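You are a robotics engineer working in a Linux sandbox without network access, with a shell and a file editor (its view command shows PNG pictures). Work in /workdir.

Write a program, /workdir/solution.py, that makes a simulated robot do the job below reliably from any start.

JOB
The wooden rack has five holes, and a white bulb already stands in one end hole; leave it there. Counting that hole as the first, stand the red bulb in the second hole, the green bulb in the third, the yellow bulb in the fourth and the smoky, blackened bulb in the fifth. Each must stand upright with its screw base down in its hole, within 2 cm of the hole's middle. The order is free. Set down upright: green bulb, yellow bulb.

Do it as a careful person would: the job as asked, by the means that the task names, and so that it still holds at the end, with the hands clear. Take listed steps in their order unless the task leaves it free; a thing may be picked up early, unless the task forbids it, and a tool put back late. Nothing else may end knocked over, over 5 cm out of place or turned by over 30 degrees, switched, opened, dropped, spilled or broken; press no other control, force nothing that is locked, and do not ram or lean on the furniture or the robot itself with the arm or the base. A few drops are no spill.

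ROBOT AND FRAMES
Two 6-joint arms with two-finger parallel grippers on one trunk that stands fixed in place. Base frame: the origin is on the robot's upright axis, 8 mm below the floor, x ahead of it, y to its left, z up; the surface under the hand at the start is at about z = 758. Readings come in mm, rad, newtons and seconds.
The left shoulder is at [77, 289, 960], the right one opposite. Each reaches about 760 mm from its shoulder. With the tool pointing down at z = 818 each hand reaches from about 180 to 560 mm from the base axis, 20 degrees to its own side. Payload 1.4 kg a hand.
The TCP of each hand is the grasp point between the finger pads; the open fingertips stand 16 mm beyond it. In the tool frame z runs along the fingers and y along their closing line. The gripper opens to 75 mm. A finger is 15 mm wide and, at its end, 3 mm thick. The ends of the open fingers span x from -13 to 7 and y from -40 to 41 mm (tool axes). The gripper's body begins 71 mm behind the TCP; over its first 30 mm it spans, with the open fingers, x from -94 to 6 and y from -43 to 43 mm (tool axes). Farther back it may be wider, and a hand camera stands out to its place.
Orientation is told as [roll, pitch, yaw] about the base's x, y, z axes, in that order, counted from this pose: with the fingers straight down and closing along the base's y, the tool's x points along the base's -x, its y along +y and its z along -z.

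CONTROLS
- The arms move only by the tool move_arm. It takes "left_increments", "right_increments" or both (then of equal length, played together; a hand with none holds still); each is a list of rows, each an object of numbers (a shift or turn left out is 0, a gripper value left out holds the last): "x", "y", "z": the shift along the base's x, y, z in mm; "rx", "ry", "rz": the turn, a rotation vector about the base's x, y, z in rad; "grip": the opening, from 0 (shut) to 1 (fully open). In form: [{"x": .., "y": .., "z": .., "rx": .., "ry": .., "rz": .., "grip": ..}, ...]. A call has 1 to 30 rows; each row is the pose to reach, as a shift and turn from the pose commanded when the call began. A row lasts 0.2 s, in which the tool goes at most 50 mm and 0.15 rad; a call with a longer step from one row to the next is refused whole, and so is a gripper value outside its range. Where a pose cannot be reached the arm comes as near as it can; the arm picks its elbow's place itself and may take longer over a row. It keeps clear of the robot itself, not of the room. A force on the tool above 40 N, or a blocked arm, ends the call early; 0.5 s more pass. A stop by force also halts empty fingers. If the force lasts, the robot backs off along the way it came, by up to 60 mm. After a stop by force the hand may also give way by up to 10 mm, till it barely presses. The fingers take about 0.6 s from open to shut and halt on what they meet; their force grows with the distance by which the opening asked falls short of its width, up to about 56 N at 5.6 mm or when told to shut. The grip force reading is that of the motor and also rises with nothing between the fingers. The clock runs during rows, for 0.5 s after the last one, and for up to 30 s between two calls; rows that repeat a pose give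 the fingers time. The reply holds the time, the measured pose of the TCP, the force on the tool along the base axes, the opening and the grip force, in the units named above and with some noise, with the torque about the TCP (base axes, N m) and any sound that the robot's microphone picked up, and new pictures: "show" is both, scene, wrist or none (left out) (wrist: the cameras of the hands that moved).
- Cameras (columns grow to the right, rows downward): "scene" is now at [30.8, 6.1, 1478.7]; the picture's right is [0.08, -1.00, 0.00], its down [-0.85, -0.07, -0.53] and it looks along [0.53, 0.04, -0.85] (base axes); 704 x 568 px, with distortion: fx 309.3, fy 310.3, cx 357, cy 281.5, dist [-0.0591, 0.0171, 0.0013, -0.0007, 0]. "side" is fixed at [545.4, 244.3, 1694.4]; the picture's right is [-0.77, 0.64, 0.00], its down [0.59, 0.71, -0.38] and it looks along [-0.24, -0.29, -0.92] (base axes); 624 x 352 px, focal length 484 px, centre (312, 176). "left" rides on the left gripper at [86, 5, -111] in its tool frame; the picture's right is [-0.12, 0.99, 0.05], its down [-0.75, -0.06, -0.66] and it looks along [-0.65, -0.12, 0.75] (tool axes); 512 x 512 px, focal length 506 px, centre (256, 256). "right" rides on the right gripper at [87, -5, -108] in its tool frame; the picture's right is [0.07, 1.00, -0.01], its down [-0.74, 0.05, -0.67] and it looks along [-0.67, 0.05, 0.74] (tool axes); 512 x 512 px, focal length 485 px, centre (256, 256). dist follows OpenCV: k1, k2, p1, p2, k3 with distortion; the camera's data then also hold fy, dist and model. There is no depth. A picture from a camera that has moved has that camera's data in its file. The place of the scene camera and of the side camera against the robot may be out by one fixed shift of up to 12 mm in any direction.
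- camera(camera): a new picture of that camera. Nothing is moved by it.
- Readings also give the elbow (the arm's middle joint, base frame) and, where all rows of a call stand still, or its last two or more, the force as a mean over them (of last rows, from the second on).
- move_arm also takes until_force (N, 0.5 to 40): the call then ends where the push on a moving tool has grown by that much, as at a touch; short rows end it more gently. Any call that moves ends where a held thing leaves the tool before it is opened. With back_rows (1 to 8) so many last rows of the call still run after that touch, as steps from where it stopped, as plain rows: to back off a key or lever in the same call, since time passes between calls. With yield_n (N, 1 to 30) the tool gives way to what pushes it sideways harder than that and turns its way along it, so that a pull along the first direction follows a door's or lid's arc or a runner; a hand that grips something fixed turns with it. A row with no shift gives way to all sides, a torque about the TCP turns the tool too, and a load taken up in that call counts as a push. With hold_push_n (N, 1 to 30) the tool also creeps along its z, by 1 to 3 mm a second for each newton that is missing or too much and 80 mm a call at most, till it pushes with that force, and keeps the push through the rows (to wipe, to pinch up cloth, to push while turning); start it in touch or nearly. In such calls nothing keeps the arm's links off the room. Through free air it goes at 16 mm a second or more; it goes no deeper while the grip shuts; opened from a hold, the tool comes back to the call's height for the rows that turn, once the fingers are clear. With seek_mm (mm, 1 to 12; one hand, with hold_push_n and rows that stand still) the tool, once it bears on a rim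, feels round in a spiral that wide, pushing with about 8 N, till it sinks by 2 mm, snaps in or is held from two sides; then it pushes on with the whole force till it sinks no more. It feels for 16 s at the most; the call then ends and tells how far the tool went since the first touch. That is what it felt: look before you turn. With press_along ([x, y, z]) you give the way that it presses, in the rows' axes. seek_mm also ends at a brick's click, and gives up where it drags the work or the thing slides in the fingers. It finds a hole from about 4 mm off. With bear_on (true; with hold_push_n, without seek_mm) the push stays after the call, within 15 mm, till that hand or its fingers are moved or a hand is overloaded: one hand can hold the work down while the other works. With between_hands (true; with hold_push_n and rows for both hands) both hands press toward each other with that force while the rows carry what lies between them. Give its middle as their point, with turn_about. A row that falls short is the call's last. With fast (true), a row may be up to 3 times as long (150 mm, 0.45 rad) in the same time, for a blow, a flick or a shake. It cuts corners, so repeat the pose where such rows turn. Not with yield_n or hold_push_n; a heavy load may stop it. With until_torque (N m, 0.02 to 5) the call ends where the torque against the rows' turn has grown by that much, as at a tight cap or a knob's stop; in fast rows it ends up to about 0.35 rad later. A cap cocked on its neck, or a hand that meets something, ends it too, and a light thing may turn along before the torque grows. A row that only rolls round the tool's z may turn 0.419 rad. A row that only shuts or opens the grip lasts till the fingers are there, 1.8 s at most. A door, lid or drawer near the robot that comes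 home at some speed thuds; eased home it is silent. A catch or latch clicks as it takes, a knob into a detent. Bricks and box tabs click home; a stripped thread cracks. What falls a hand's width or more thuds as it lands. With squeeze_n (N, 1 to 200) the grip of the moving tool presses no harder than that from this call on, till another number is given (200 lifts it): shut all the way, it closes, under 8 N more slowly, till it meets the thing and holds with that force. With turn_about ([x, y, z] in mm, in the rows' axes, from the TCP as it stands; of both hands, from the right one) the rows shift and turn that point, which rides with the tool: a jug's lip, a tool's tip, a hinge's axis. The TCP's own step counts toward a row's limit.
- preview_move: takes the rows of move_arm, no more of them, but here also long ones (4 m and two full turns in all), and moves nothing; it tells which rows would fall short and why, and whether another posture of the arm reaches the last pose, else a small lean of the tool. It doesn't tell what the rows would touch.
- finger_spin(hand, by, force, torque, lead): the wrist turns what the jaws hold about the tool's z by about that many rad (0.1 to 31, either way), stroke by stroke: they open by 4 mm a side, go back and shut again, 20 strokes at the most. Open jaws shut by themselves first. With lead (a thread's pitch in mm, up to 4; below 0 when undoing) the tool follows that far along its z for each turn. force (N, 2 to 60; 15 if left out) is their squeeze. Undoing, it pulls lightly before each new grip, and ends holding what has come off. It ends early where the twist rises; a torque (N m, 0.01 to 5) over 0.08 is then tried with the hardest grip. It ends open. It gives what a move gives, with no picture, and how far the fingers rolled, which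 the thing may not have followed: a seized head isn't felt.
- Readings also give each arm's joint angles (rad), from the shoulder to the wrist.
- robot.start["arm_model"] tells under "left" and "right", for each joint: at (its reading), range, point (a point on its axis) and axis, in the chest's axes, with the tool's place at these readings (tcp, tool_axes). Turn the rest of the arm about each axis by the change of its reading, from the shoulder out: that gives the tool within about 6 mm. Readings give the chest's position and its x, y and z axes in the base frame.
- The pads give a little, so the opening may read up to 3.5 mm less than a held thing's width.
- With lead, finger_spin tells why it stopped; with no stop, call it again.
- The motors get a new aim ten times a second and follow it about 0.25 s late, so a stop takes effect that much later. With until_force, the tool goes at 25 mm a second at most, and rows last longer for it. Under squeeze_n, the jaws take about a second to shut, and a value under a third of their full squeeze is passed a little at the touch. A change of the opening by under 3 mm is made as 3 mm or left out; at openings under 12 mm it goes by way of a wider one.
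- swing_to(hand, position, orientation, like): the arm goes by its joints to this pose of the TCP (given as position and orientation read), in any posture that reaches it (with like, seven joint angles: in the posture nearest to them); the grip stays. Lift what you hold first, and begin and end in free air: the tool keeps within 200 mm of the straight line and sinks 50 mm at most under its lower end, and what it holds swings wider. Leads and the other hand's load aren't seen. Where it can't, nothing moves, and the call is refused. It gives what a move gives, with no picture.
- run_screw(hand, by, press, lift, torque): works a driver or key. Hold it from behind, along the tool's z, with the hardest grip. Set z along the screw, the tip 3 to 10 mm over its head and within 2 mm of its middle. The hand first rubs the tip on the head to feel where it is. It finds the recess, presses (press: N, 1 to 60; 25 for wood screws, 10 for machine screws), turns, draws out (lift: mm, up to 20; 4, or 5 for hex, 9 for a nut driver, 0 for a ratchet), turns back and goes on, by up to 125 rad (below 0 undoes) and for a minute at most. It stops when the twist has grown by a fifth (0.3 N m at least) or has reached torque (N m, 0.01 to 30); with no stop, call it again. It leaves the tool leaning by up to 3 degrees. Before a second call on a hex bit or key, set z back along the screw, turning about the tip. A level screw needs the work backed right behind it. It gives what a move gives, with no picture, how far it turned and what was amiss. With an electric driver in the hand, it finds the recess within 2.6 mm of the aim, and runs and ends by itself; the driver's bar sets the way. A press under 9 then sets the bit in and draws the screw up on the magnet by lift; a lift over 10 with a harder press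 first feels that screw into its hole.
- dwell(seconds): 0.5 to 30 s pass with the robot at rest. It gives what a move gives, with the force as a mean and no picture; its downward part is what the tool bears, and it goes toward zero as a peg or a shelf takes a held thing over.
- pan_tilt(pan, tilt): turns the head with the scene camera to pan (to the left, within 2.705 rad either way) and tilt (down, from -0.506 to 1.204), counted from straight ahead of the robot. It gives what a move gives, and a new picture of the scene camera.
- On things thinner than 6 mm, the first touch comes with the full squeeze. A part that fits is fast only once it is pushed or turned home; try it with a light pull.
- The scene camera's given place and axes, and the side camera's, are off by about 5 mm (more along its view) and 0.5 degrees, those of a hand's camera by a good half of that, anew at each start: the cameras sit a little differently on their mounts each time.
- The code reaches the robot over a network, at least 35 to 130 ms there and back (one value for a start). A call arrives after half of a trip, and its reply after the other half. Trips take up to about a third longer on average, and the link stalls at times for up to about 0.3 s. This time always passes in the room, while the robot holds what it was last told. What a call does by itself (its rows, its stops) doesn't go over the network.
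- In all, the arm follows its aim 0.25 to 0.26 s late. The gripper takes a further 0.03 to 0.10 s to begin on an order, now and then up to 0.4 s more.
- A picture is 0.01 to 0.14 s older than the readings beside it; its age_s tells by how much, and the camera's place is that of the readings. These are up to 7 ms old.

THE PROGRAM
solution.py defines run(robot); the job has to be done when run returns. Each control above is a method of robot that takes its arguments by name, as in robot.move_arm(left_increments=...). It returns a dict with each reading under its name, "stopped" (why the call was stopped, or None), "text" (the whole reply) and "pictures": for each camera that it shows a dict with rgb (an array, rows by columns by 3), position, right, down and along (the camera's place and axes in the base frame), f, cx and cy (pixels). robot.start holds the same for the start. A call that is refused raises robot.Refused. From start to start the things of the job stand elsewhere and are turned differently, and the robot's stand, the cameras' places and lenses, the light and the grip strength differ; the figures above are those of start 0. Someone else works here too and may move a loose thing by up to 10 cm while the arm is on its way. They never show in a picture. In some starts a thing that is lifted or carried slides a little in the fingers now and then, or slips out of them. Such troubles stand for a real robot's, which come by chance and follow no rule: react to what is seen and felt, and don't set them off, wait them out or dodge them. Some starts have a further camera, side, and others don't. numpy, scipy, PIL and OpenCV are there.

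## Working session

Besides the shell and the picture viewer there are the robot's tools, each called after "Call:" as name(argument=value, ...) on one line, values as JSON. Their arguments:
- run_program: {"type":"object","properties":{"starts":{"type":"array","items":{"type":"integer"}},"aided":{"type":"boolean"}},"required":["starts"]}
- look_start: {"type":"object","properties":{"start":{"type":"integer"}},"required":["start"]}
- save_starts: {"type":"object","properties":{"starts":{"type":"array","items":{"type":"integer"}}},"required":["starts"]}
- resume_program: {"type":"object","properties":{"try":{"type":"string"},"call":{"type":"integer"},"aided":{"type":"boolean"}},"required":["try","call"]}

Start 0 reads:
clock: 0.0
left_position: [317.8, 99.0, 978.5]
left_orientation: [0.0, 0.0, -0.005]
left_contact_force: [-0.3, 0.4, -0.3]
left_wrist_torque: [0.0, -0.02, -0.01]
left_finger_gap: 74.9
left_gripper_force: 0.2
left_joint angles: [0.588, 0.351, 0.0, 1.417, 1.374, 1.571, 0.583]
left_elbow: [152.0, 239.0, 1208.0]
right_position: [298.6, -149.4, 977.8]
right_orientation: [0.007, -0.004, 0.0]
right_contact_force: [-0.3, -0.7, -0.2]
right_wrist_torque: [0.0, 0.01, 0.0]
right_finger_gap: 74.9
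right_gripper_force: 0.1
right_joint angles: [0.487, 0.178, 0.0, 1.641, 1.318, 1.566, 0.487]
right_elbow: [118.9, -269.0, 1220.1]
chest position: [0.2, -0.1, 959.8]
chest axes: [[1.0, 0.0001, 0.0], [-0.0001, 1.0, 0.0], [0.0, 0.0, 1.0]]
head pan, tilt: [0.079, 1.014]
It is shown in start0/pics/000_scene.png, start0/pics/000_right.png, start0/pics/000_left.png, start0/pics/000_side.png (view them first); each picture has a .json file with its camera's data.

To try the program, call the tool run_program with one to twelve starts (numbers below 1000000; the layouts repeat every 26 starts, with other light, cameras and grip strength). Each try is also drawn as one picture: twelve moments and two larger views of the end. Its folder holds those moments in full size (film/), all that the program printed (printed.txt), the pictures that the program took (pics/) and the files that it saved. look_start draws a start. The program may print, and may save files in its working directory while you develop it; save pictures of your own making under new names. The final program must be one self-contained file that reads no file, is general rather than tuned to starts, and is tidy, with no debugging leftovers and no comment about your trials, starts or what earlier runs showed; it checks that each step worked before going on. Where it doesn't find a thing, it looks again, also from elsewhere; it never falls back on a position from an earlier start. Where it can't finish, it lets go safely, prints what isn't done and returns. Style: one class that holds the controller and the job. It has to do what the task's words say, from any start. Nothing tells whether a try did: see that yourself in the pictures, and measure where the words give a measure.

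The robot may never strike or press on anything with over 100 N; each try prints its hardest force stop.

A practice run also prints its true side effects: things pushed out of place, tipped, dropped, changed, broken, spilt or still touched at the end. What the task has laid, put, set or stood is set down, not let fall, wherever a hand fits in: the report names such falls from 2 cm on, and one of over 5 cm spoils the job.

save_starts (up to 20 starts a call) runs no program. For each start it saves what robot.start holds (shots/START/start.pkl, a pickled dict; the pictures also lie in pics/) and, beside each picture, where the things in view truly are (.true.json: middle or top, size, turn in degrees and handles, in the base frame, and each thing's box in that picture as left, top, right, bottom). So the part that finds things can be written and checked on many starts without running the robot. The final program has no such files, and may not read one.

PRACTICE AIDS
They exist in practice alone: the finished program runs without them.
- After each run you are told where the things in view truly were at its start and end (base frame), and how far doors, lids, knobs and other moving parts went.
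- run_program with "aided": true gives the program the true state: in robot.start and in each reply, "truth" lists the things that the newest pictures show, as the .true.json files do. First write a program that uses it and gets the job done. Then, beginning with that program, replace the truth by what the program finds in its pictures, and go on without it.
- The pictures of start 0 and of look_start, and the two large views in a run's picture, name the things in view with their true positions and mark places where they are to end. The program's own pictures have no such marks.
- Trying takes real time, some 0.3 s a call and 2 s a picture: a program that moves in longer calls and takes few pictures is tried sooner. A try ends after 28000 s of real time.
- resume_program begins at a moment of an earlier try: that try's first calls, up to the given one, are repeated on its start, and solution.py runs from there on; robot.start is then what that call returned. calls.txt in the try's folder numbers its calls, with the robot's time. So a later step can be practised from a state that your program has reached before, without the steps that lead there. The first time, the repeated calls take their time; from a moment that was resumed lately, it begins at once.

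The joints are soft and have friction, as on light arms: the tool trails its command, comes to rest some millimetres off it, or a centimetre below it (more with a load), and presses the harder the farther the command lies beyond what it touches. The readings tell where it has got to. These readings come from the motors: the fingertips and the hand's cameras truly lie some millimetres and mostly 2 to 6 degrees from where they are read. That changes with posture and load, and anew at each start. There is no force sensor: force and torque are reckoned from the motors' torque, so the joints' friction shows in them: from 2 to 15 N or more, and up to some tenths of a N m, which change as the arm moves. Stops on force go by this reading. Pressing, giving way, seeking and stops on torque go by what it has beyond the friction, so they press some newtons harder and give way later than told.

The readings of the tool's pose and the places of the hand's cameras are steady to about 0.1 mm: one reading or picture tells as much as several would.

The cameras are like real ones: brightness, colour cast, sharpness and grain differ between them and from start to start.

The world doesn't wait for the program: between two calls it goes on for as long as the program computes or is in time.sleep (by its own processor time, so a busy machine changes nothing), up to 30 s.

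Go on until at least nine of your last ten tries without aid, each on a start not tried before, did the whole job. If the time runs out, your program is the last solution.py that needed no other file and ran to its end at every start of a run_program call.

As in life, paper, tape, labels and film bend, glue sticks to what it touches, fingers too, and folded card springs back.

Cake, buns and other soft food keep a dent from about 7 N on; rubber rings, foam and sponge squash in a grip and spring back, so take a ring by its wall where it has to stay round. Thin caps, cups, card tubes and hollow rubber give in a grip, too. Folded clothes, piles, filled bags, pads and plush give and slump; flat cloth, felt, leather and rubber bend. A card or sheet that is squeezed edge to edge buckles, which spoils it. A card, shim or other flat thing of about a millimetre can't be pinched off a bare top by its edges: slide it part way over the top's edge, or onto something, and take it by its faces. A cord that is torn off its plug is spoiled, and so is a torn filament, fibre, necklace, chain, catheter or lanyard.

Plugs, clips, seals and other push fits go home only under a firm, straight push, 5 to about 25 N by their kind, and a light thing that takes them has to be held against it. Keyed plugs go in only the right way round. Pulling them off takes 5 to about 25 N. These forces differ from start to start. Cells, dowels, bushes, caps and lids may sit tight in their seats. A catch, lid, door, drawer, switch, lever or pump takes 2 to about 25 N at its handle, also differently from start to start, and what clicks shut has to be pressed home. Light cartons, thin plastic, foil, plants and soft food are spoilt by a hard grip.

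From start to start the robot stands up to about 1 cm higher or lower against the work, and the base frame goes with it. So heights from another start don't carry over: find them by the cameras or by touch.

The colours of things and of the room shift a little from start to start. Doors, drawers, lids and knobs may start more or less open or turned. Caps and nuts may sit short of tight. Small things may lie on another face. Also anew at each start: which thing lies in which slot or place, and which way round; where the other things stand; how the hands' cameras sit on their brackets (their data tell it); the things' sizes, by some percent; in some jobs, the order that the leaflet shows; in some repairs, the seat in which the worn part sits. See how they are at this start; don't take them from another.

```bash
cd /workdir && ls -laR . | head -60 && cat start0/pics/*.json; nproc; free -g; python3 -c "import sys; print(sys.version)"; pip list 2>/dev/null
```

```text
.:
total 16
drwxr-xr-x  4 agent agent 4096 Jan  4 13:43 .
drwxr-xr-x 22 root  root  4096 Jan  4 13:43 ..
drwxr-xr-x  2 agent agent 4096 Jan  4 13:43 pics
drwxr-xr-x  3 agent agent 4096 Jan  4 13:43 start0

./pics:
total 8
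drwxr-xr-x 2 agent agent 4096 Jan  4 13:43 .
drwxr-xr-x 4 agent agent 4096 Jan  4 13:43 ..

./start0:
total 12
drwxr-xr-x 3 agent agent 4096 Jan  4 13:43 .
drwxr-xr-x 4 agent agent 4096 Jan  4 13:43 ..
drwxr-xr-x 2 agent agent 4096 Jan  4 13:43 pics

./start0/pics:
total 1616
drwxr-xr-x 2 agent agent   4096 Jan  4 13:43 .
drwxr-xr-x 3 agent agent   4096 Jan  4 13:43 ..
-rw-r--r-- 1 agent agent    198 Jan  1  1970 000_left.json
-rw-r--r-- 1 agent agent 392833 Jan  1  1970 000_left.png
-rw-r--r-- 1 agent agent    196 Jan  1  1970 000_right.json
-rw-r--r-- 1 agent agent 361896 Jan  1  1970 000_right.png
-rw-r--r-- 1 agent agent    271 Jan  1  1970 000_scene.json
-rw-r--r-- 1 agent agent 488334 Jan  1  1970 000_scene.png
-rw-r--r-- 1 agent agent    194 Jan  1  1970 000_side.json
-rw-r--r-- 1 agent agent 377625 Jan  1  1970 000_side.png
{"position": [232.6, 104.9, 1089.1], "right": [0.1297, 0.9904, -0.0478], "down": [0.7507, -0.0666, 0.6573], "along": [0.6478, -0.1211, -0.7521], "f": 505.8, "cx": 256.0, "cy": 256.0, "age_s": 0.027}{"position": [211.4, -153.4, 1085.7], "right": [-0.0706, 0.9974, 0.0125], "down": [0.7379, 0.0437, 0.6736], "along": [0.6713, 0.0568, -0.739], "f": 484.6, "cx": 256.0, "cy": 256.0, "age_s": 0.051}{"position": [30.8, 6.1, 1478.7], "right": [0.0793, -0.9968, 0.0], "down": [-0.8461, -0.0673, -0.5288], "along": [0.5271, 0.042, -0.8488], "f": 309.3, "cx": 357.0, "cy": 281.5, "fy": 310.3, "dist": [-0.0591, 0.0171, 0.0013, -0.0007, 0], "model": "radial", "age_s": 0.023}{"position": [545.4, 244.3, 1694.4], "right": [-0.771, 0.6368, 0.0], "down": [0.5889, 0.713, -0.3806], "along": [-0.2424, -0.2935, -0.9247], "f": 483.6, "cx": 312.0, "cy": 176.0, "age_s": 0.102}2
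               total        used        free      shared  buff/cache   available
Mem:               3           0           3           0           0           3
Swap:              0           0           0
3.13.15 (main, Aug  5 2026, 12:25:43) [GCC 15.3.0]
```

View /workdir/start0/pics/000_scene.png

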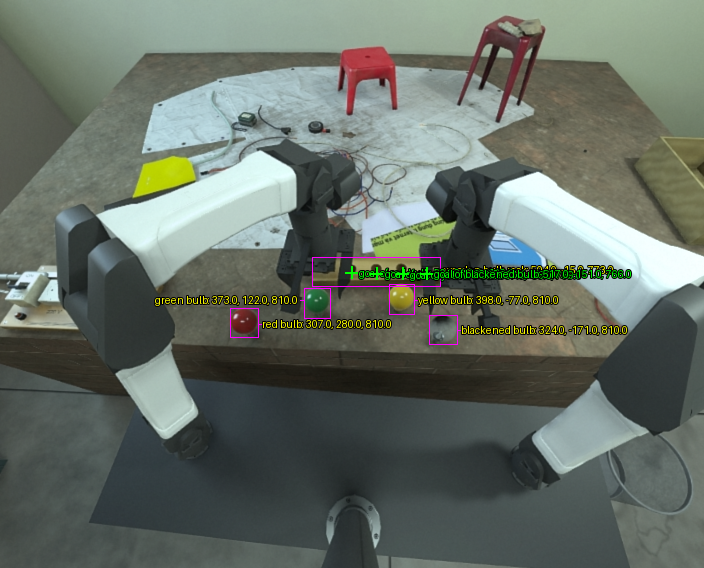

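View /workdir/start0/pics/000_right.png

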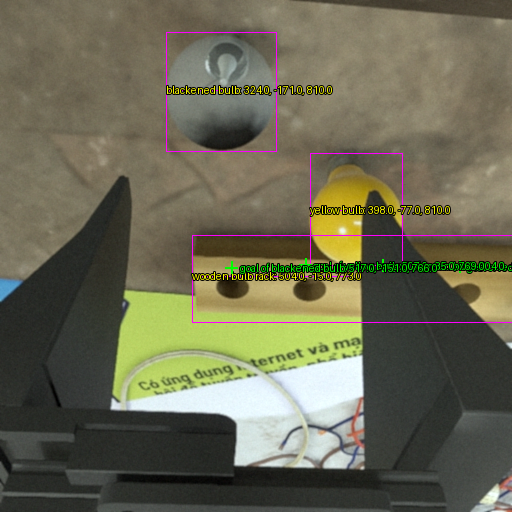

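View /workdir/start0/pics/000_left.png

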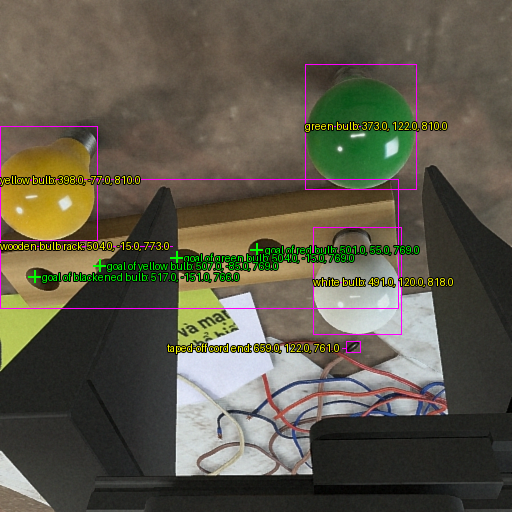

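View /workdir/start0/pics/000_side.png

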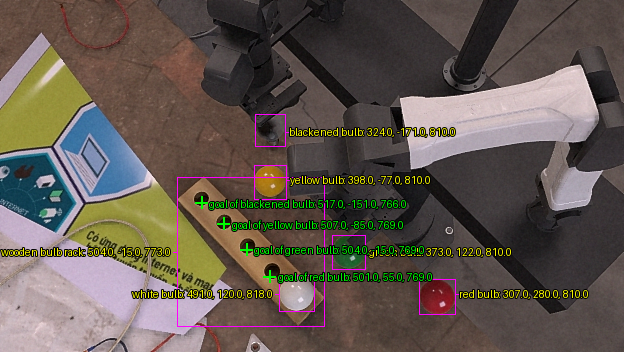

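Call:
save_starts(starts=[0,1,2,3,4,5,6,7,8,9,10,11,12])

```text
shots/0: start.pkl, pics/000_scene.true.json, pics/000_right.true.json, pics/000_left.true.json, pics/000_side.true.json
shots/1: start.pkl, pics/000_scene.true.json, pics/000_right.true.json, pics/000_left.true.json, pics/000_side.true.json
shots/2: start.pkl, pics/000_scene.true.json, pics/000_right.true.json, pics/000_left.true.json, pics/000_side.true.json
shots/3: start.pkl, pics/000_scene.true.json, pics/000_right.true.json, pics/000_left.true.json, pics/000_side.true.json
shots/4: start.pkl, pics/000_scene.true.json, pics/000_right.true.json, pics/000_left.true.json, pics/000_side.true.json
shots/5: start.pkl, pics/000_scene.true.json, pics/000_right.true.json, pics/000_left.true.json, pics/000_side.true.json
shots/6: start.pkl, pics/000_scene.true.json, pics/000_right.true.json, pics/000_left.true.json, pics/000_side.true.json
shots/7: start.pkl, pics/000_scene.true.json, pics/000_right.true.json, pics/000_left.true.json, pics/000_side.true.json
shots/8: start.pkl, pics/000_scene.true.json, pics/000_right.true.json, pics/000_left.true.json, pics/000_side.true.json
shots/9: start.pkl, pics/000_scene.true.json, pics/000_right.true.json, pics/000_left.true.json, pics/000_side.true.json
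shots/10: start.pkl, pics/000_scene.true.json, pics/000_right.true.json, pics/000_left.true.json, pics/000_side.true.json
shots/11: start.pkl, pics/000_scene.true.json, pics/000_right.true.json, pics/000_left.true.json, pics/000_side.true.json
shots/12: start.pkl, pics/000_scene.true.json, pics/000_right.true.json, pics/000_left.true.json, pics/000_side.true.json
```

```bash
cd /workdir && ls -R shots | head -40; cat shots/0/pics/*scene.true.json; python3 -c "
import numpy, scipy, cv2, PIL; print(numpy.__version__, scipy.__version__, cv2.__version__, PIL.__version__)
import pickle
d=pickle.load(open('shots/0/start.pkl','rb'))
for k,v in d.items():
    if k!='pictures': print(k, ':', v)
for k,v in d['pictures'].items(): print(k, {a:(b if a!='rgb' else b.shape) for a,b in v.items()})
"; python3 -c "import matplotlib" ; python3 -c "import sklearn"; python3 -c "import torch"
```

```text
shots:
0
1
10
11
12
2
3
4
5
6
7
8
9

shots/0:
pics
start.pkl

shots/0/pics:
000_left.json
000_left.png
000_left.true.json
000_right.json
000_right.png
000_right.true.json
000_scene.json
000_scene.png
000_scene.true.json
000_side.json
000_side.png
000_side.true.json

shots/1:
pics
start.pkl

shots/1/pics:
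000_left.json
000_left.png
{"time_s": 0.0, "things": [{"name": "red bulb", "centre": [307.0, 280.0, 810.0], "size": [59.0, 59.0, 104.0], "yaw": -74.0, "tilt": 0, "foot_top_z": [758.0, 862.0], "box": [230, 308, 258, 337]}, {"name": "wooden bulb rack", "centre": [504.0, -15.0, 773.0], "size": [340.0, 70.0, 30.0], "yaw": -84.0, "tilt": 0, "foot_top_z": [758.0, 788.0], "box": [312, 257, 440, 286]}, {"name": "green bulb", "centre": [373.0, 122.0, 810.0], "size": [59.0, 59.0, 104.0], "yaw": -7.0, "tilt": 0, "foot_top_z": [758.0, 862.0], "box": [304, 288, 330, 318]}, {"name": "yellow bulb", "centre": [398.0, -77.0, 810.0], "size": [59.0, 59.0, 104.0], "yaw": -87.0, "tilt": 0, "foot_top_z": [758.0, 862.0], "box": [389, 284, 414, 314]}, {"name": "blackened bulb", "centre": [324.0, -171.0, 810.0], "size": [59.0, 59.0, 104.0], "yaw": 79.0, "tilt": 0, "foot_top_z": [758.0, 862.0], "box": [429, 315, 457, 344]}, {"name": "empty hole of the bulb rack", "top": [517.0, -151.0, 766.0], "size": [29.0, 29.0], "yaw": -84.0}, {"name": "white bulb", "centre": [491.0, 120.0, 818.0], "size": [59.0, 59.0, 104.0], "yaw": -27.0, "tilt": 0, "foot_top_z": [766.0, 870.0]}, {"name": "taped-off cord end", "centre": [659.0, 122.0, 761.0], "size": [6.0, 7.0, 17.0], "yaw": 98.0, "tilt": 90, "foot_top_z": [758.0, 764.0]}]}2.3.5 1.16.1 4.12.0 12.3.0
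stopped : None
text : clock: 0.0
left_position: [317.8, 99.0, 978.5]
left_orientation: [0.0, 0.0, -0.005]
left_contact_force: [-0.3, 0.4, -0.3]
left_wrist_torque: [0.0, -0.02, -0.01]
left_finger_gap: 74.9
left_gripper_force: 0.2
left_joint angles: [0.588, 0.351, 0.0, 1.417, 1.374, 1.571, 0.583]
left_elbow: [152.0, 239.0, 1208.0]
right_position: [298.6, -149.4, 977.8]
right_orientation: [0.007, -0.004, 0.0]
right_contact_force: [-0.3, -0.7, -0.2]
right_wrist_torque: [0.0, 0.01, 0.0]
right_finger_gap: 74.9
right_gripper_force: 0.1
right_joint angles: [0.487, 0.178, 0.0, 1.641, 1.318, 1.566, 0.487]
right_elbow: [118.9, -269.0, 1220.1]
chest position: [0.2, -0.1, 959.8]
chest axes: [[1.0, 0.0001, 0.0], [-0.0001, 1.0, 0.0], [0.0, 0.0, 1.0]]
head pan, tilt: [0.079, 1.014]
clock : 0.0
left_position : [317.8, 99.0, 978.5]
left_orientation : [0.0, 0.0, -0.005]
left_contact_force : [-0.3, 0.4, -0.3]
left_wrist_torque : [0.0, -0.02, -0.01]
left_finger_gap : 74.9
left_gripper_force : 0.2
left_joint angles : [0.588, 0.351, 0.0, 1.417, 1.374, 1.571, 0.583]
left_elbow : [152.0, 239.0, 1208.0]
right_position : [298.6, -149.4, 977.8]
right_orientation : [0.007, -0.004, 0.0]
right_contact_force : [-0.3, -0.7, -0.2]
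right_wrist_torque : [0.0, 0.01, 0.0]
right_finger_gap : 74.9
right_gripper_force : 0.1
right_joint angles : [0.487, 0.178, 0.0, 1.641, 1.318, 1.566, 0.487]
right_elbow : [118.9, -269.0, 1220.1]
chest position : [0.2, -0.1, 959.8]
chest axes : [[1.0, 0.0001, 0.0], [-0.0001, 1.0, 0.0], [0.0, 0.0, 1.0]]
head pan, tilt : [0.079, 1.014]
arm_model : {'left': {'at': [0.58835, 0.35046, 0.0, 1.41686, 1.37357, 1.57045, 0.58294], 'range': [[-2.58309, 3.01942], [-1.53589, 2.05949], [0.0, 0.0], [0.03491, 3.05433], [-1.53589, 1.53589], [0.03491, 3.10669], [-2.05949, 2.05949]], 'point': [[60.0, 300.0, -40.9], [76.6, 288.9, 0.0], [76.6, 288.9, 0.0], [152.0, 238.6, 248.0], [361.7, 98.7, 259.0], [394.6, 76.8, 185.0], [361.7, 98.7, 149.7]], 'axis': [[0.0, 0.0, -1.0], [0.555, 0.8319, 0.0], [0.0, 0.0, 0.0], [0.555, 0.8319, 0.0], [0.555, 0.8319, 0.0], [0.8319, -0.555, 0.0007], [-0.0004, 0.0006, 1.0]], 'slides': [False, False, False, False, False, False, False], 'tcp': [317.8, 98.8, 18.6], 'tool_axes': [[-1.0, 0.0054, -0.0004], [0.0054, 1.0, -0.0006], [0.0004, -0.0006, -1.0]]}, 'right': {'at': [0.48677, 0.17715, 0.0, 1.63991, 1.31842, 1.56556, 0.48747], 'range': [[-2.58309, 3.01942], [-1.53589, 2.05949], [0.0, 0.0], [0.03491, 3.05433], [-1.53589, 1.53589], [0.03491, 3.10669], [-2.05949, 2.05949]], 'point': [[60.0, -300.0, -40.9], [77.7, -290.6, 0.0], [77.7, -290.6, 0.0], [118.8, -268.9, 259.9], [341.7, -150.9, 258.3], [377.1, -132.2, 184.6], [342.3, -150.4, 149.0]], 'axis': [[0.0, 0.0, 1.0], [-0.4677, 0.8839, 0.0], [0.0, 0.0, 0.0], [-0.4677, 0.8839, 0.0], [-0.4677, 0.8839, 0.0], [-0.8839, -0.4677, -0.0061], [0.003, 0.0075, -1.0]], 'slides': [False, False, False, False, False, False, False], 'tcp': [298.7, -149.4, 17.9], 'tool_axes': [[-1.0, 0.0008, -0.003], [0.0008, 1.0, 0.0075], [0.003, 0.0075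, -1.0]]}}
scene {'position': array([  30.8,    6.1, 1478.7]), 'right': array([ 0.0793, -0.9968,  0.    ]), 'down': array([-0.8461, -0.0673, -0.5288]), 'along': array([ 0.5271,  0.042 , -0.8488]), 'f': 309.3, 'cx': 357.0, 'cy': 281.5, 'fy': 310.3, 'dist': array([-0.0591,  0.0171,  0.0013, -0.0007,  0.    ]), 'model': 'radial', 'age_s': 0.023, 'rgb': (568, 704, 3)}
right {'position': array([ 211.4, -153.4, 1085.7]), 'right': array([-0.0706,  0.9974,  0.0125]), 'down': array([0.7379, 0.0437, 0.6736]), 'along': array([ 0.6713,  0.0568, -0.739 ]), 'f': 484.6, 'cx': 256.0, 'cy': 256.0, 'age_s': 0.051, 'rgb': (512, 512, 3)}
left {'position': array([ 232.6,  104.9, 1089.1]), 'right': array([ 0.1297,  0.9904, -0.0478]), 'down': array([ 0.7507, -0.0666,  0.6573]), 'along': array([ 0.6478, -0.1211, -0.7521]), 'f': 505.8, 'cx': 256.0, 'cy': 256.0, 'age_s': 0.027, 'rgb': (512, 512, 3)}
side {'position': array([ 545.4,  244.3, 1694.4]), 'right': array([-0.771 ,  0.6368,  0.    ]), 'down': array([ 0.5889,  0.713 , -0.3806]), 'along': array([-0.2424, -0.2935, -0.9247]), 'f': 483.6, 'cx': 312.0, 'cy': 176.0, 'age_s': 0.102, 'rgb': (352, 624, 3)}Traceback (most recent call last):
  File "<string>", line 1, in <module>
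    import matplotlib
ModuleNotFoundError: No module named 'matplotlib'
Traceback (most recent call last):
  File "<string>", line 1, in <module>
    import sklearn
ModuleNotFoundError: No module named 'sklearn'
Traceback (most recent call last):
  File "<string>", line 1, in <module>
    import torch
ModuleNotFoundError: No module named 'torch'
```

```bash
cd /workdir && mkdir -p dev && cat > dev/lay.py <<'E'
import json,glob,pickle,sys,numpy as np
from PIL import Image
def truth(s):
    T={}
    for f in glob.glob(f'shots/{s}/pics/*.true.json'):
        for t in json.load(open(f))['things']: T[t['name']]=t
    return T
if __name__=='__main__':
  for s in sorted(int(x.split('/')[-1]) for x in glob.glob('shots/*')):
    d=pickle.load(open(f'shots/{s}/start.pkl','rb'))
    print('==',s,d['left_position'],d['right_position'],d['head pan, tilt'],list(d['pictures']),d['pictures']['scene']['position'],d['pictures']['scene']['f'],d['pictures']['left']['f'])
    for n,t in sorted(truth(s).items()): print('   ',n,t.get('centre',t.get('top')),t['size'],t.get('yaw'),t.get('tilt'),t.get('foot_top_z'))
E
python3 dev/lay.py
python3 - <<'E'
from PIL import Image
for k,r in enumerate([range(1,7),range(7,13)]):
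    M=Image.new('RGB',(704*3,568*2))
    for i,s in enumerate(r): M.paste(Image.open(f'/workdir/shots/{s}/pics/000_scene.png'),(704*(i%3),568*(i//3)))
    M.save(f'/workdir/dev/m{k}.png')
E
```

```text
== 0 [317.8, 99.0, 978.5] [298.6, -149.4, 977.8] [0.079, 1.014] ['scene', 'right', 'left', 'side'] [  30.8    6.1 1478.7] 309.3 505.8
    blackened bulb [324.0, -171.0, 810.0] [59.0, 59.0, 104.0] 79.0 0 [758.0, 862.0]
    empty hole of the bulb rack [517.0, -151.0, 766.0] [29.0, 29.0] -84.0 None None
    green bulb [373.0, 122.0, 810.0] [59.0, 59.0, 104.0] -7.0 0 [758.0, 862.0]
    red bulb [307.0, 280.0, 810.0] [59.0, 59.0, 104.0] -74.0 0 [758.0, 862.0]
    taped-off cord end [659.0, 122.0, 761.0] [6.0, 7.0, 17.0] 98.0 90 [758.0, 764.0]
    white bulb [491.0, 120.0, 818.0] [59.0, 59.0, 104.0] -27.0 0 [766.0, 870.0]
    wooden bulb rack [504.0, -15.0, 773.0] [340.0, 70.0, 30.0] -84.0 0 [758.0, 788.0]
    yellow bulb [398.0, -77.0, 810.0] [59.0, 59.0, 104.0] -87.0 0 [758.0, 862.0]
== 1 [276.7, 447.8, 964.5] [333.8, -209.0, 965.5] [-0.089, 1.148] ['scene', 'right', 'left', 'side'] [  19.8   -5.9 1469. ] 365.9 524.8
    blackened bulb [502.0, -252.0, 797.0] [59.0, 59.0, 104.0] -170.0 0 [745.0, 849.0]
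    empty hole of the bulb rack [568.0, -164.0, 754.0] [29.0, 29.0] -93.0 None None
    green bulb [432.0, 81.0, 797.0] [59.0, 59.0, 104.0] -90.0 0 [745.0, 849.0]
    red bulb [467.0, 163.0, 797.0] [59.0, 59.0, 104.0] -163.0 0 [745.0, 849.0]Traceback (most recent call last):
  File "/workdir/dev/lay.py", line 12, in <module>
    for n,t in sorted(truth(s).items()): print('   ',n,t.get('centre',t.get('top')),t['size'],t.get('yaw'),t.get('tilt'),t.get('foot_top_z'))
                                                                                    ~^^^^^^^^
KeyError: 'size'
```

View /workdir/dev/m0.png

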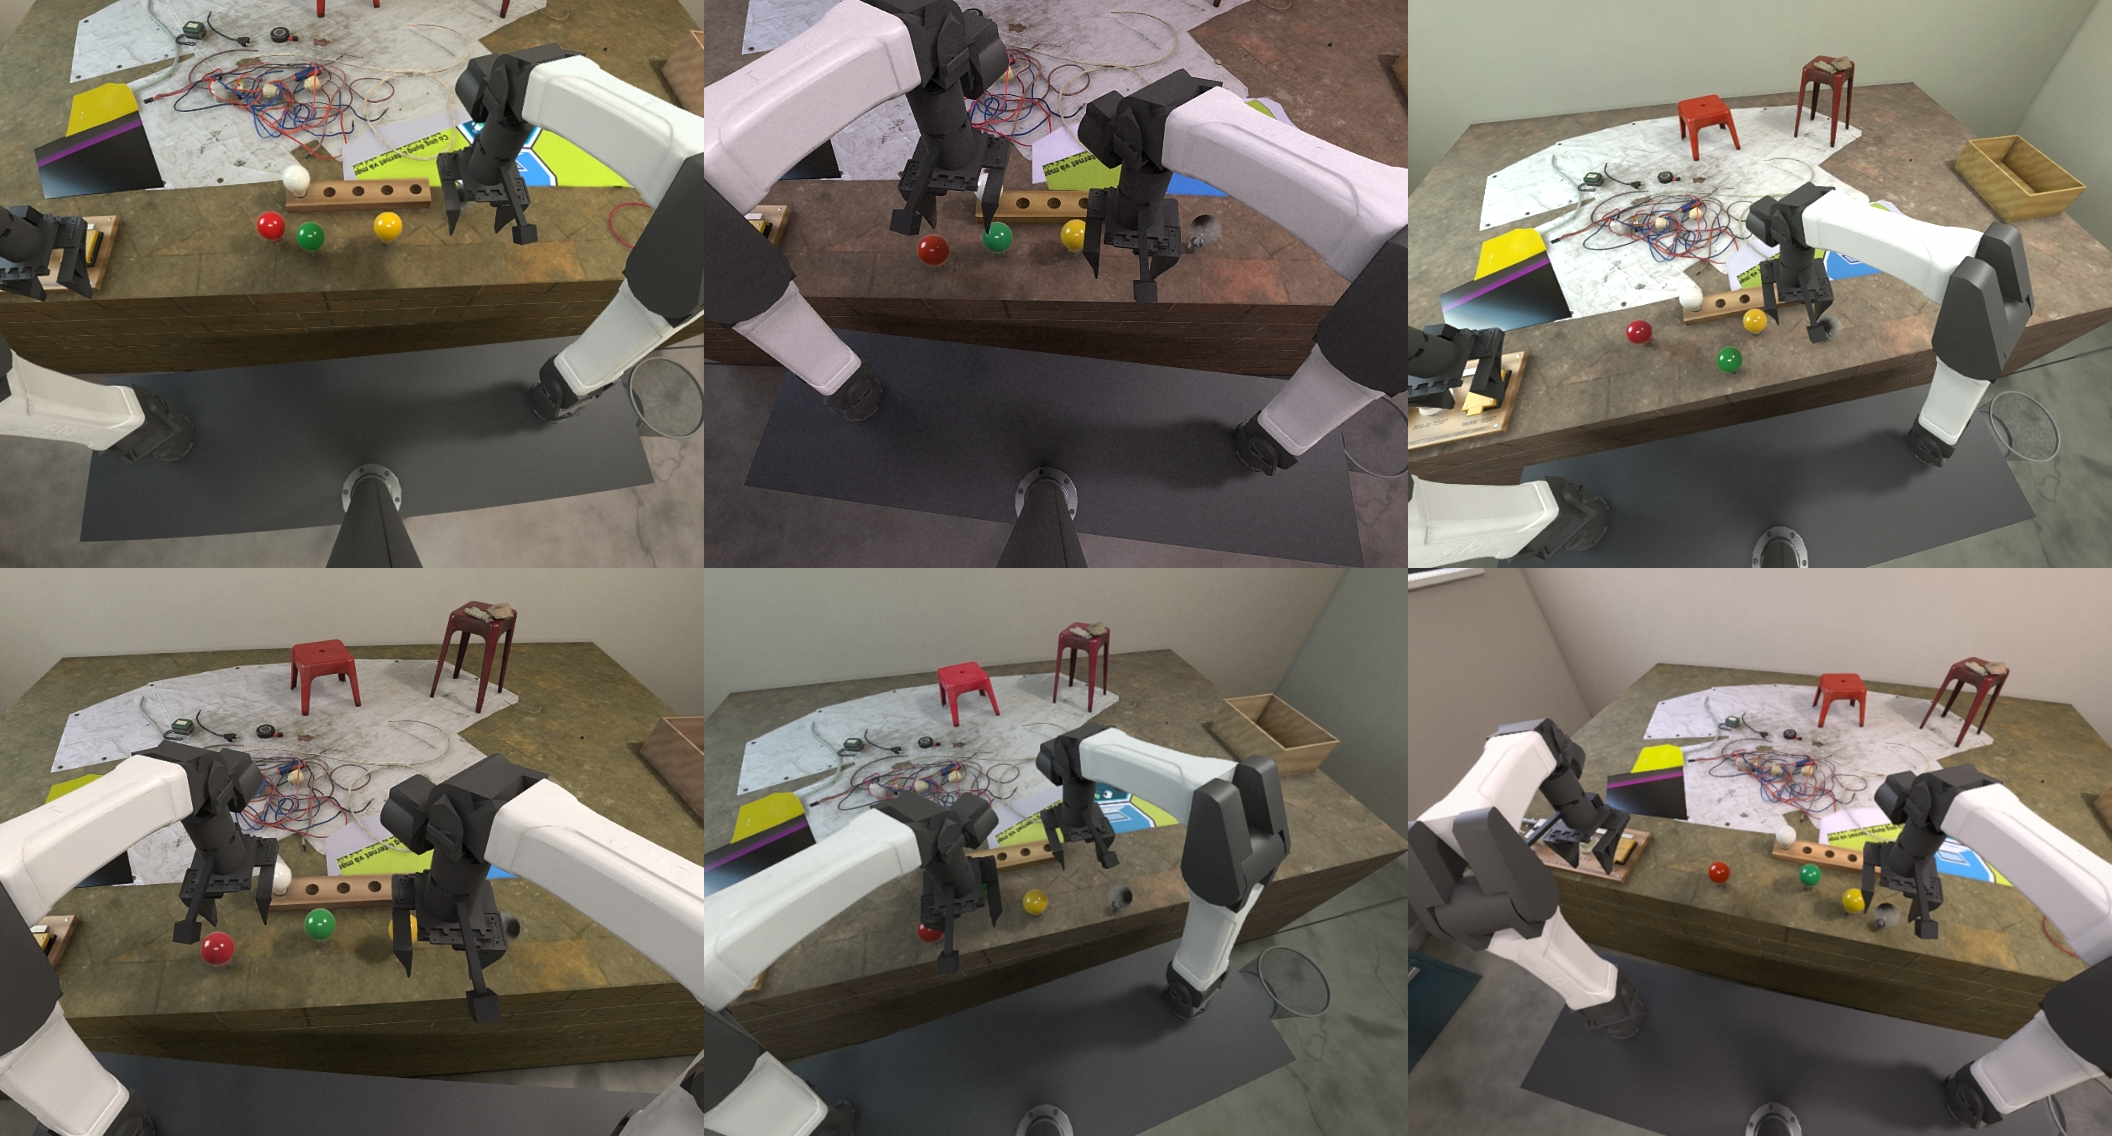

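```bash
cd /workdir && sed -i "s/t\['size'\]/t.get('size')/" dev/lay.py && python3 dev/lay.py | grep -E "==|bulb"; python3 dev/lay.py | grep -v -E "==" | sed 's/ \[.*//; s/ None.*//' | sort | uniq -c; cat shots/1/pics/000_scene.true.json
```

```text
== 0 [317.8, 99.0, 978.5] [298.6, -149.4, 977.8] [0.079, 1.014] ['scene', 'right', 'left', 'side'] [  30.8    6.1 1478.7] 309.3 505.8
    blackened bulb [324.0, -171.0, 810.0] [59.0, 59.0, 104.0] 79.0 0 [758.0, 862.0]
    empty hole of the bulb rack [517.0, -151.0, 766.0] [29.0, 29.0] -84.0 None None
    green bulb [373.0, 122.0, 810.0] [59.0, 59.0, 104.0] -7.0 0 [758.0, 862.0]
    red bulb [307.0, 280.0, 810.0] [59.0, 59.0, 104.0] -74.0 0 [758.0, 862.0]
    white bulb [491.0, 120.0, 818.0] [59.0, 59.0, 104.0] -27.0 0 [766.0, 870.0]
    wooden bulb rack [504.0, -15.0, 773.0] [340.0, 70.0, 30.0] -84.0 0 [758.0, 788.0]
    yellow bulb [398.0, -77.0, 810.0] [59.0, 59.0, 104.0] -87.0 0 [758.0, 862.0]
== 1 [276.7, 447.8, 964.5] [333.8, -209.0, 965.5] [-0.089, 1.148] ['scene', 'right', 'left', 'side'] [  19.8   -5.9 1469. ] 365.9 524.8
    blackened bulb [502.0, -252.0, 797.0] [59.0, 59.0, 104.0] -170.0 0 [745.0, 849.0]
    empty hole of the bulb rack [568.0, -164.0, 754.0] [29.0, 29.0] -93.0 None None
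    green bulb [432.0, 81.0, 797.0] [59.0, 59.0, 104.0] -90.0 0 [745.0, 849.0]
    red bulb [467.0, 163.0, 797.0] [59.0, 59.0, 104.0] -163.0 0 [745.0, 849.0]
    white bulb [581.0, 108.0, 806.0] [59.0, 59.0, 104.0] 170.0 0 [753.0, 858.0]
    wooden bulb rack [575.0, -28.0, 761.0] [340.0, 70.0, 30.0] -93.0 0 [745.0, 776.0]
    yellow bulb [442.0, -82.0, 797.0] [59.0, 59.0, 104.0] -93.0 0 [745.0, 849.0]
== 2 [293.8, 157.7, 1018.9] [263.6, -66.7, 970.1] [0.112, 1.155] ['scene', 'right', 'left', 'side'] [  19.     7.2 1468.5] 379.7 504.9
    blackened bulb [452.0, -259.0, 801.0] [59.0, 59.0, 104.0] 110.0 0 [749.0, 853.0]
    empty hole of the bulb rack [527.0, -86.0, 757.0] [29.0, 29.0] -83.0 None None
    green bulb [388.0, 148.0, 801.0] [59.0, 59.0, 104.0] -178.0 0 [749.0, 853.0]
    red bulb [345.0, 265.0, 801.0] [59.0, 59.0, 104.0] -98.0 0 [749.0, 853.0]
    white bulb [496.0, 184.0, 809.0] [59.0, 59.0, 104.0] 167.0 0 [757.0, 861.0]
    wooden bulb rack [512.0, 49.0, 764.0] [340.0, 70.0, 30.0] -83.0 0 [749.0, 779.0]
    yellow bulb [410.0, -5.0, 801.0] [59.0, 59.0, 104.0] -84.0 0 [749.0, 853.0]
== 3 [265.9, 461.3, 965.8] [313.9, -109.0, 967.4] [-0.187, 0.946] ['scene', 'right', 'left', 'side'] [  34.7  -15.2 1484.1] 294.1 464.3
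    blackened bulb [349.0, -199.0, 799.0] [59.0, 59.0, 104.0] 172.0 0 [747.0, 851.0]
    empty hole of the bulb rack [500.0, -138.0, 755.0] [29.0, 29.0] -89.0 None None
    green bulb [311.0, 51.0, 799.0] [59.0, 59.0, 104.0] 6.0 0 [747.0, 851.0]
    red bulb [423.0, 263.0, 799.0] [59.0, 59.0, 104.0] 172.0 0 [747.0, 851.0]
    white bulb [494.0, 134.0, 807.0] [59.0, 59.0, 104.0] 39.0 1 [755.0, 860.0]
    wooden bulb rack [497.0, -2.0, 762.0] [340.0, 70.0, 30.0] -89.0 1 [747.0, 778.0]
    yellow bulb [399.0, -22.0, 799.0] [59.0, 59.0, 104.0] 92.0 0 [747.0, 851.0]
== 4 [337.8, 201.8, 974.9] [257.7, -84.9, 1017.3] [0.072, 0.857] ['scene', 'right', 'left', 'side'] [  41.7    6.3 1491.5] 385.2 451.6
    blackened bulb [432.0, -251.0, 807.0] [59.0, 59.0, 104.0] -90.0 0 [755.0, 859.0]
    empty hole of the bulb rack [550.0, -74.0, 763.0] [29.0, 29.0] -83.0 None None
    green bulb [416.0, 95.0, 807.0] [59.0, 59.0, 104.0] -84.0 0 [755.0, 859.0]
    red bulb [354.0, 276.0, 807.0] [59.0, 59.0, 104.0] 12.0 0 [755.0, 859.0]
    white bulb [517.0, 196.0, 815.0] [59.0, 59.0, 104.0] -92.0 0 [763.0, 867.0]
    wooden bulb rack [533.0, 61.0, 770.0] [340.0, 70.0, 30.0] -83.0 0 [755.0, 785.0]
    yellow bulb [416.0, -64.0, 807.0] [59.0, 59.0, 104.0] -84.0 0 [755.0, 859.0]
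== 5 [269.4, 46.9, 967.0] [342.6, -194.7, 966.7] [-0.309, 0.915] ['scene', 'right', 'left', 'side'] [  34.2  -25.6 1486.7] 292.8 468.0
    blackened bulb [304.0, -295.0, 798.0] [59.0, 59.0, 104.0] -93.0 0 [746.0, 850.0]
    empty hole of the bulb rack [529.0, -179.0, 755.0] [29.0, 29.0] -94.0 None None
    green bulb [448.0, 19.0, 798.0] [59.0, 59.0, 104.0] 1.0 0 [746.0, 850.0]
    red bulb [357.0, 150.0, 798.0] [59.0, 59.0, 104.0] -5.0 0 [746.0, 850.0]
    white bulb [547.0, 92.0, 807.0] [59.0, 59.0, 104.0] -16.0 1 [754.0, 859.0]
    wooden bulb rack [538.0, -44.0, 762.0] [340.0, 70.0, 30.0] -94.0 1 [746.0, 777.0]
    yellow bulb [351.0, -94.0, 798.0] [59.0, 59.0, 104.0] -171.0 0 [746.0, 850.0]
== 6 [277.8, 441.5, 1016.9] [302.4, -137.1, 1006.3] [0.209, 0.897] ['scene', 'right', 'left', 'side'] [  37.5   17.8 1488.1] 295.3 478.1
    blackened bulb [398.0, -198.0, 794.0] [59.0, 59.0, 104.0] 86.0 0 [742.0, 846.0]
    empty hole of the bulb rack [590.0, -187.0, 751.0] [29.0, 29.0] -91.0 None None
    green bulb [476.0, 0.0, 794.0] [59.0, 59.0, 104.0] 83.0 0 [742.0, 846.0]
    red bulb [436.0, 241.0, 794.0] [59.0, 59.0, 104.0] -89.0 0 [742.0, 846.0]
    white bulb [594.0, 85.0, 803.0] [59.0, 59.0, 104.0] -144.0 0 [750.0, 855.0]
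    wooden bulb rack [592.0, -51.0, 758.0] [340.0, 70.0, 30.0] -91.0 0 [742.0, 773.0]
    yellow bulb [423.0, -119.0, 794.0] [59.0, 59.0, 104.0] 86.0 0 [742.0, 846.0]
== 7 [263.7, 461.7, 967.6] [310.6, -117.7, 970.2] [-0.232, 1.126] ['scene', 'right', 'left', 'side'] [  20.1  -15.6 1470.4] 348.6 505.9
    blackened bulb [469.0, -226.0, 802.0] [59.0, 59.0, 104.0] 89.0 0 [750.0, 854.0]
    empty hole of the bulb rack [579.0, -95.0, 758.0] [29.0, 29.0] -85.0 None None
    green bulb [409.0, 57.0, 802.0] [59.0, 59.0, 104.0] -89.0 0 [750.0, 854.0]
    red bulb [445.0, 199.0, 802.0] [59.0, 59.0, 104.0] 165.0 0 [750.0, 854.0]
    white bulb [553.0, 176.0, 810.0] [59.0, 59.0, 104.0] -58.0 1 [758.0, 862.0]
    wooden bulb rack [566.0, 41.0, 765.0] [340.0, 70.0, 30.0] -85.0 1 [750.0, 780.0]
    yellow bulb [407.0, -84.0, 802.0] [59.0, 59.0, 104.0] 100.0 0 [750.0, 854.0]
== 8 [255.5, 477.0, 979.4] [261.4, -80.4, 1004.8] [0.007, 1.107] ['scene', 'right', 'left', 'side'] [2.3600e+01 4.0000e-01 1.4718e+03] 380.8 441.3
    blackened bulb [478.0, -162.0, 811.0] [59.0, 59.0, 104.0] 1.0 0 [759.0, 863.0]
    empty hole of the bulb rack [549.0, -84.0, 768.0] [29.0, 29.0] -89.0 None None
    green bulb [363.0, 66.0, 811.0] [59.0, 59.0, 104.0] 65.0 0 [759.0, 863.0]
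    red bulb [551.0, 269.0, 811.0] [59.0, 59.0, 104.0] -179.0 0 [759.0, 863.0]
    white bulb [543.0, 188.0, 820.0] [59.0, 59.0, 104.0] -65.0 1 [767.0, 872.0]
    wooden bulb rack [546.0, 52.0, 775.0] [340.0, 70.0, 30.0] -89.0 1 [759.0, 790.0]
    yellow bulb [399.0, -48.0, 811.0] [59.0, 59.0, 104.0] 90.0 0 [759.0, 863.0]
== 9 [290.5, 162.7, 1006.5] [247.6, -111.1, 1018.9] [-0.131, 1.03] ['scene', 'right', 'left', 'side'] [  29.2   -9.9 1477.4] 364.7 507.0
    blackened bulb [355.0, -177.0, 801.0] [59.0, 59.0, 104.0] -90.0 0 [749.0, 853.0]
    empty hole of the bulb rack [535.0, -99.0, 757.0] [29.0, 29.0] -96.0 None None
    green bulb [404.0, 162.0, 801.0] [59.0, 59.0, 104.0] -78.0 0 [749.0, 853.0]
    red bulb [414.0, 247.0, 801.0] [59.0, 59.0, 104.0] 173.0 0 [749.0, 853.0]
    white bulb [563.0, 171.0, 809.0] [59.0, 59.0, 104.0] -25.0 0 [757.0, 861.0]
    wooden bulb rack [549.0, 36.0, 764.0] [340.0, 70.0, 30.0] -96.0 0 [749.0, 779.0]
    yellow bulb [445.0, 13.0, 801.0] [59.0, 59.0, 104.0] -10.0 0 [749.0, 853.0]
== 10 [293.8, 161.3, 978.0] [262.1, -77.2, 978.0] [0.136, 0.826] ['scene', 'right', 'left', 'side'] [  43.2   12.1 1494.4] 296.4 476.9
    blackened bulb [448.0, -169.0, 810.0] [59.0, 59.0, 104.0] -87.0 0 [758.0, 862.0]
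    empty hole of the bulb rack [548.0, -48.0, 766.0] [29.0, 29.0] -85.0 None None
    green bulb [452.0, 99.0, 810.0] [59.0, 59.0, 104.0] 2.0 0 [758.0, 862.0]
    red bulb [341.0, 390.0, 810.0] [59.0, 59.0, 104.0] 10.0 0 [758.0, 862.0]
    white bulb [526.0, 223.0, 818.0] [59.0, 59.0, 104.0] 132.0 0 [766.0, 870.0]
    wooden bulb rack [537.0, 88.0, 773.0] [340.0, 70.0, 30.0] -85.0 0 [758.0, 788.0]
    yellow bulb [432.0, 3.0, 810.0] [59.0, 59.0, 104.0] 173.0 0 [758.0, 862.0]
== 11 [280.6, 440.9, 974.6] [335.3, -207.1, 975.7] [0.119, 0.979] ['scene', 'right', 'left', 'side'] [  33.1    9.4 1481.3] 299.0 473.9
    blackened bulb [408.0, -192.0, 807.0] [59.0, 59.0, 104.0] 173.0 0 [755.0, 859.0]
    empty hole of the bulb rack [525.0, -188.0, 764.0] [29.0, 29.0] -94.0 None None
    green bulb [374.0, 63.0, 807.0] [59.0, 59.0, 104.0] 4.0 0 [755.0, 859.0]
    red bulb [474.0, 232.0, 807.0] [59.0, 59.0, 104.0] 3.0 0 [755.0, 859.0]
    white bulb [545.0, 83.0, 816.0] [59.0, 59.0, 104.0] -3.0 1 [763.0, 868.0]
    wooden bulb rack [535.0, -53.0, 771.0] [340.0, 70.0, 30.0] -94.0 1 [755.0, 786.0]
    yellow bulb [311.0, -183.0, 807.0] [59.0, 59.0, 104.0] 89.0 0 [755.0, 859.0]
== 12 [253.8, 470.4, 1015.9] [306.5, -128.8, 970.6] [0.19, 1.012] ['scene', 'right', 'left', 'side'] [  29.7   14.6 1478.7] 318.3 540.3
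    blackened bulb [382.0, -122.0, 802.0] [59.0, 59.0, 104.0] 81.0 0 [750.0, 854.0]
    empty hole of the bulb rack [534.0, -124.0, 758.0] [29.0, 29.0] -94.0 None None
    green bulb [334.0, 77.0, 802.0] [59.0, 59.0, 104.0] 157.0 0 [750.0, 854.0]
    red bulb [493.0, 345.0, 802.0] [59.0, 59.0, 104.0] 82.0 0 [750.0, 854.0]
    white bulb [550.0, 147.0, 810.0] [59.0, 59.0, 104.0] 7.0 0 [758.0, 863.0]
    wooden bulb rack [542.0, 12.0, 765.0] [340.0, 70.0, 30.0] -94.0 0 [750.0, 781.0]
    yellow bulb [409.0, -40.0, 802.0] [59.0, 59.0, 104.0] -94.0 0 [750.0, 854.0]
     13     blackened bulb
     13     empty hole of the bulb rack
     13     green bulb
     13     red bulb
      2     taped-off cord end
      7     test clamp lid
     13     white bulb
     13     wooden bulb rack
     13     yellow bulb
{"time_s": 0.0, "things": [{"name": "red bulb", "centre": [467.0, 163.0, 797.0], "size": [59.0, 59.0, 104.0], "yaw": -163.0, "tilt": 0, "foot_top_z": [745.0, 849.0], "box": [256, 211, 286, 247]}, {"name": "wooden bulb rack", "centre": [575.0, -28.0, 761.0], "size": [340.0, 70.0, 30.0], "yaw": -93.0, "tilt": 0, "foot_top_z": [745.0, 776.0], "box": [285, 178, 432, 213]}, {"name": "green bulb", "centre": [432.0, 81.0, 797.0], "size": [59.0, 59.0, 104.0], "yaw": -90.0, "tilt": 0, "foot_top_z": [745.0, 849.0], "box": [296, 222, 326, 257]}, {"name": "yellow bulb", "centre": [442.0, -82.0, 797.0], "size": [59.0, 59.0, 104.0], "yaw": -93.0, "tilt": 0, "foot_top_z": [745.0, 849.0], "box": [374, 212, 402, 248]}, {"name": "blackened bulb", "centre": [502.0, -252.0, 797.0], "size": [59.0, 59.0, 104.0], "yaw": -170.0, "tilt": 0, "foot_top_z": [745.0, 849.0], "box": [456, 184, 475, 218]}, {"name": "empty hole of the bulb rack", "top": [568.0, -164.0, 754.0], "size": [29.0, 29.0], "yaw":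 -93.0}, {"name": "white bulb", "centre": [581.0, 108.0, 806.0], "size": [59.0, 59.0, 104.0], "yaw": 170.0, "tilt": 0, "foot_top_z": [753.0, 858.0], "box": [282, 164, 310, 199]}, {"name": "test clamp lid", "centre": [478.0, 607.0, 782.0], "handles": [[430.0, 610.0, 786.0]], "moves": "turns", "axis": [0.05, 1.0, 0.0], "pivot": [520.0, 605.0, 775.0], "now": -0.0, "shut_open": [0.0, 100.0], "box": [60, 230, 102, 264]}]}
```

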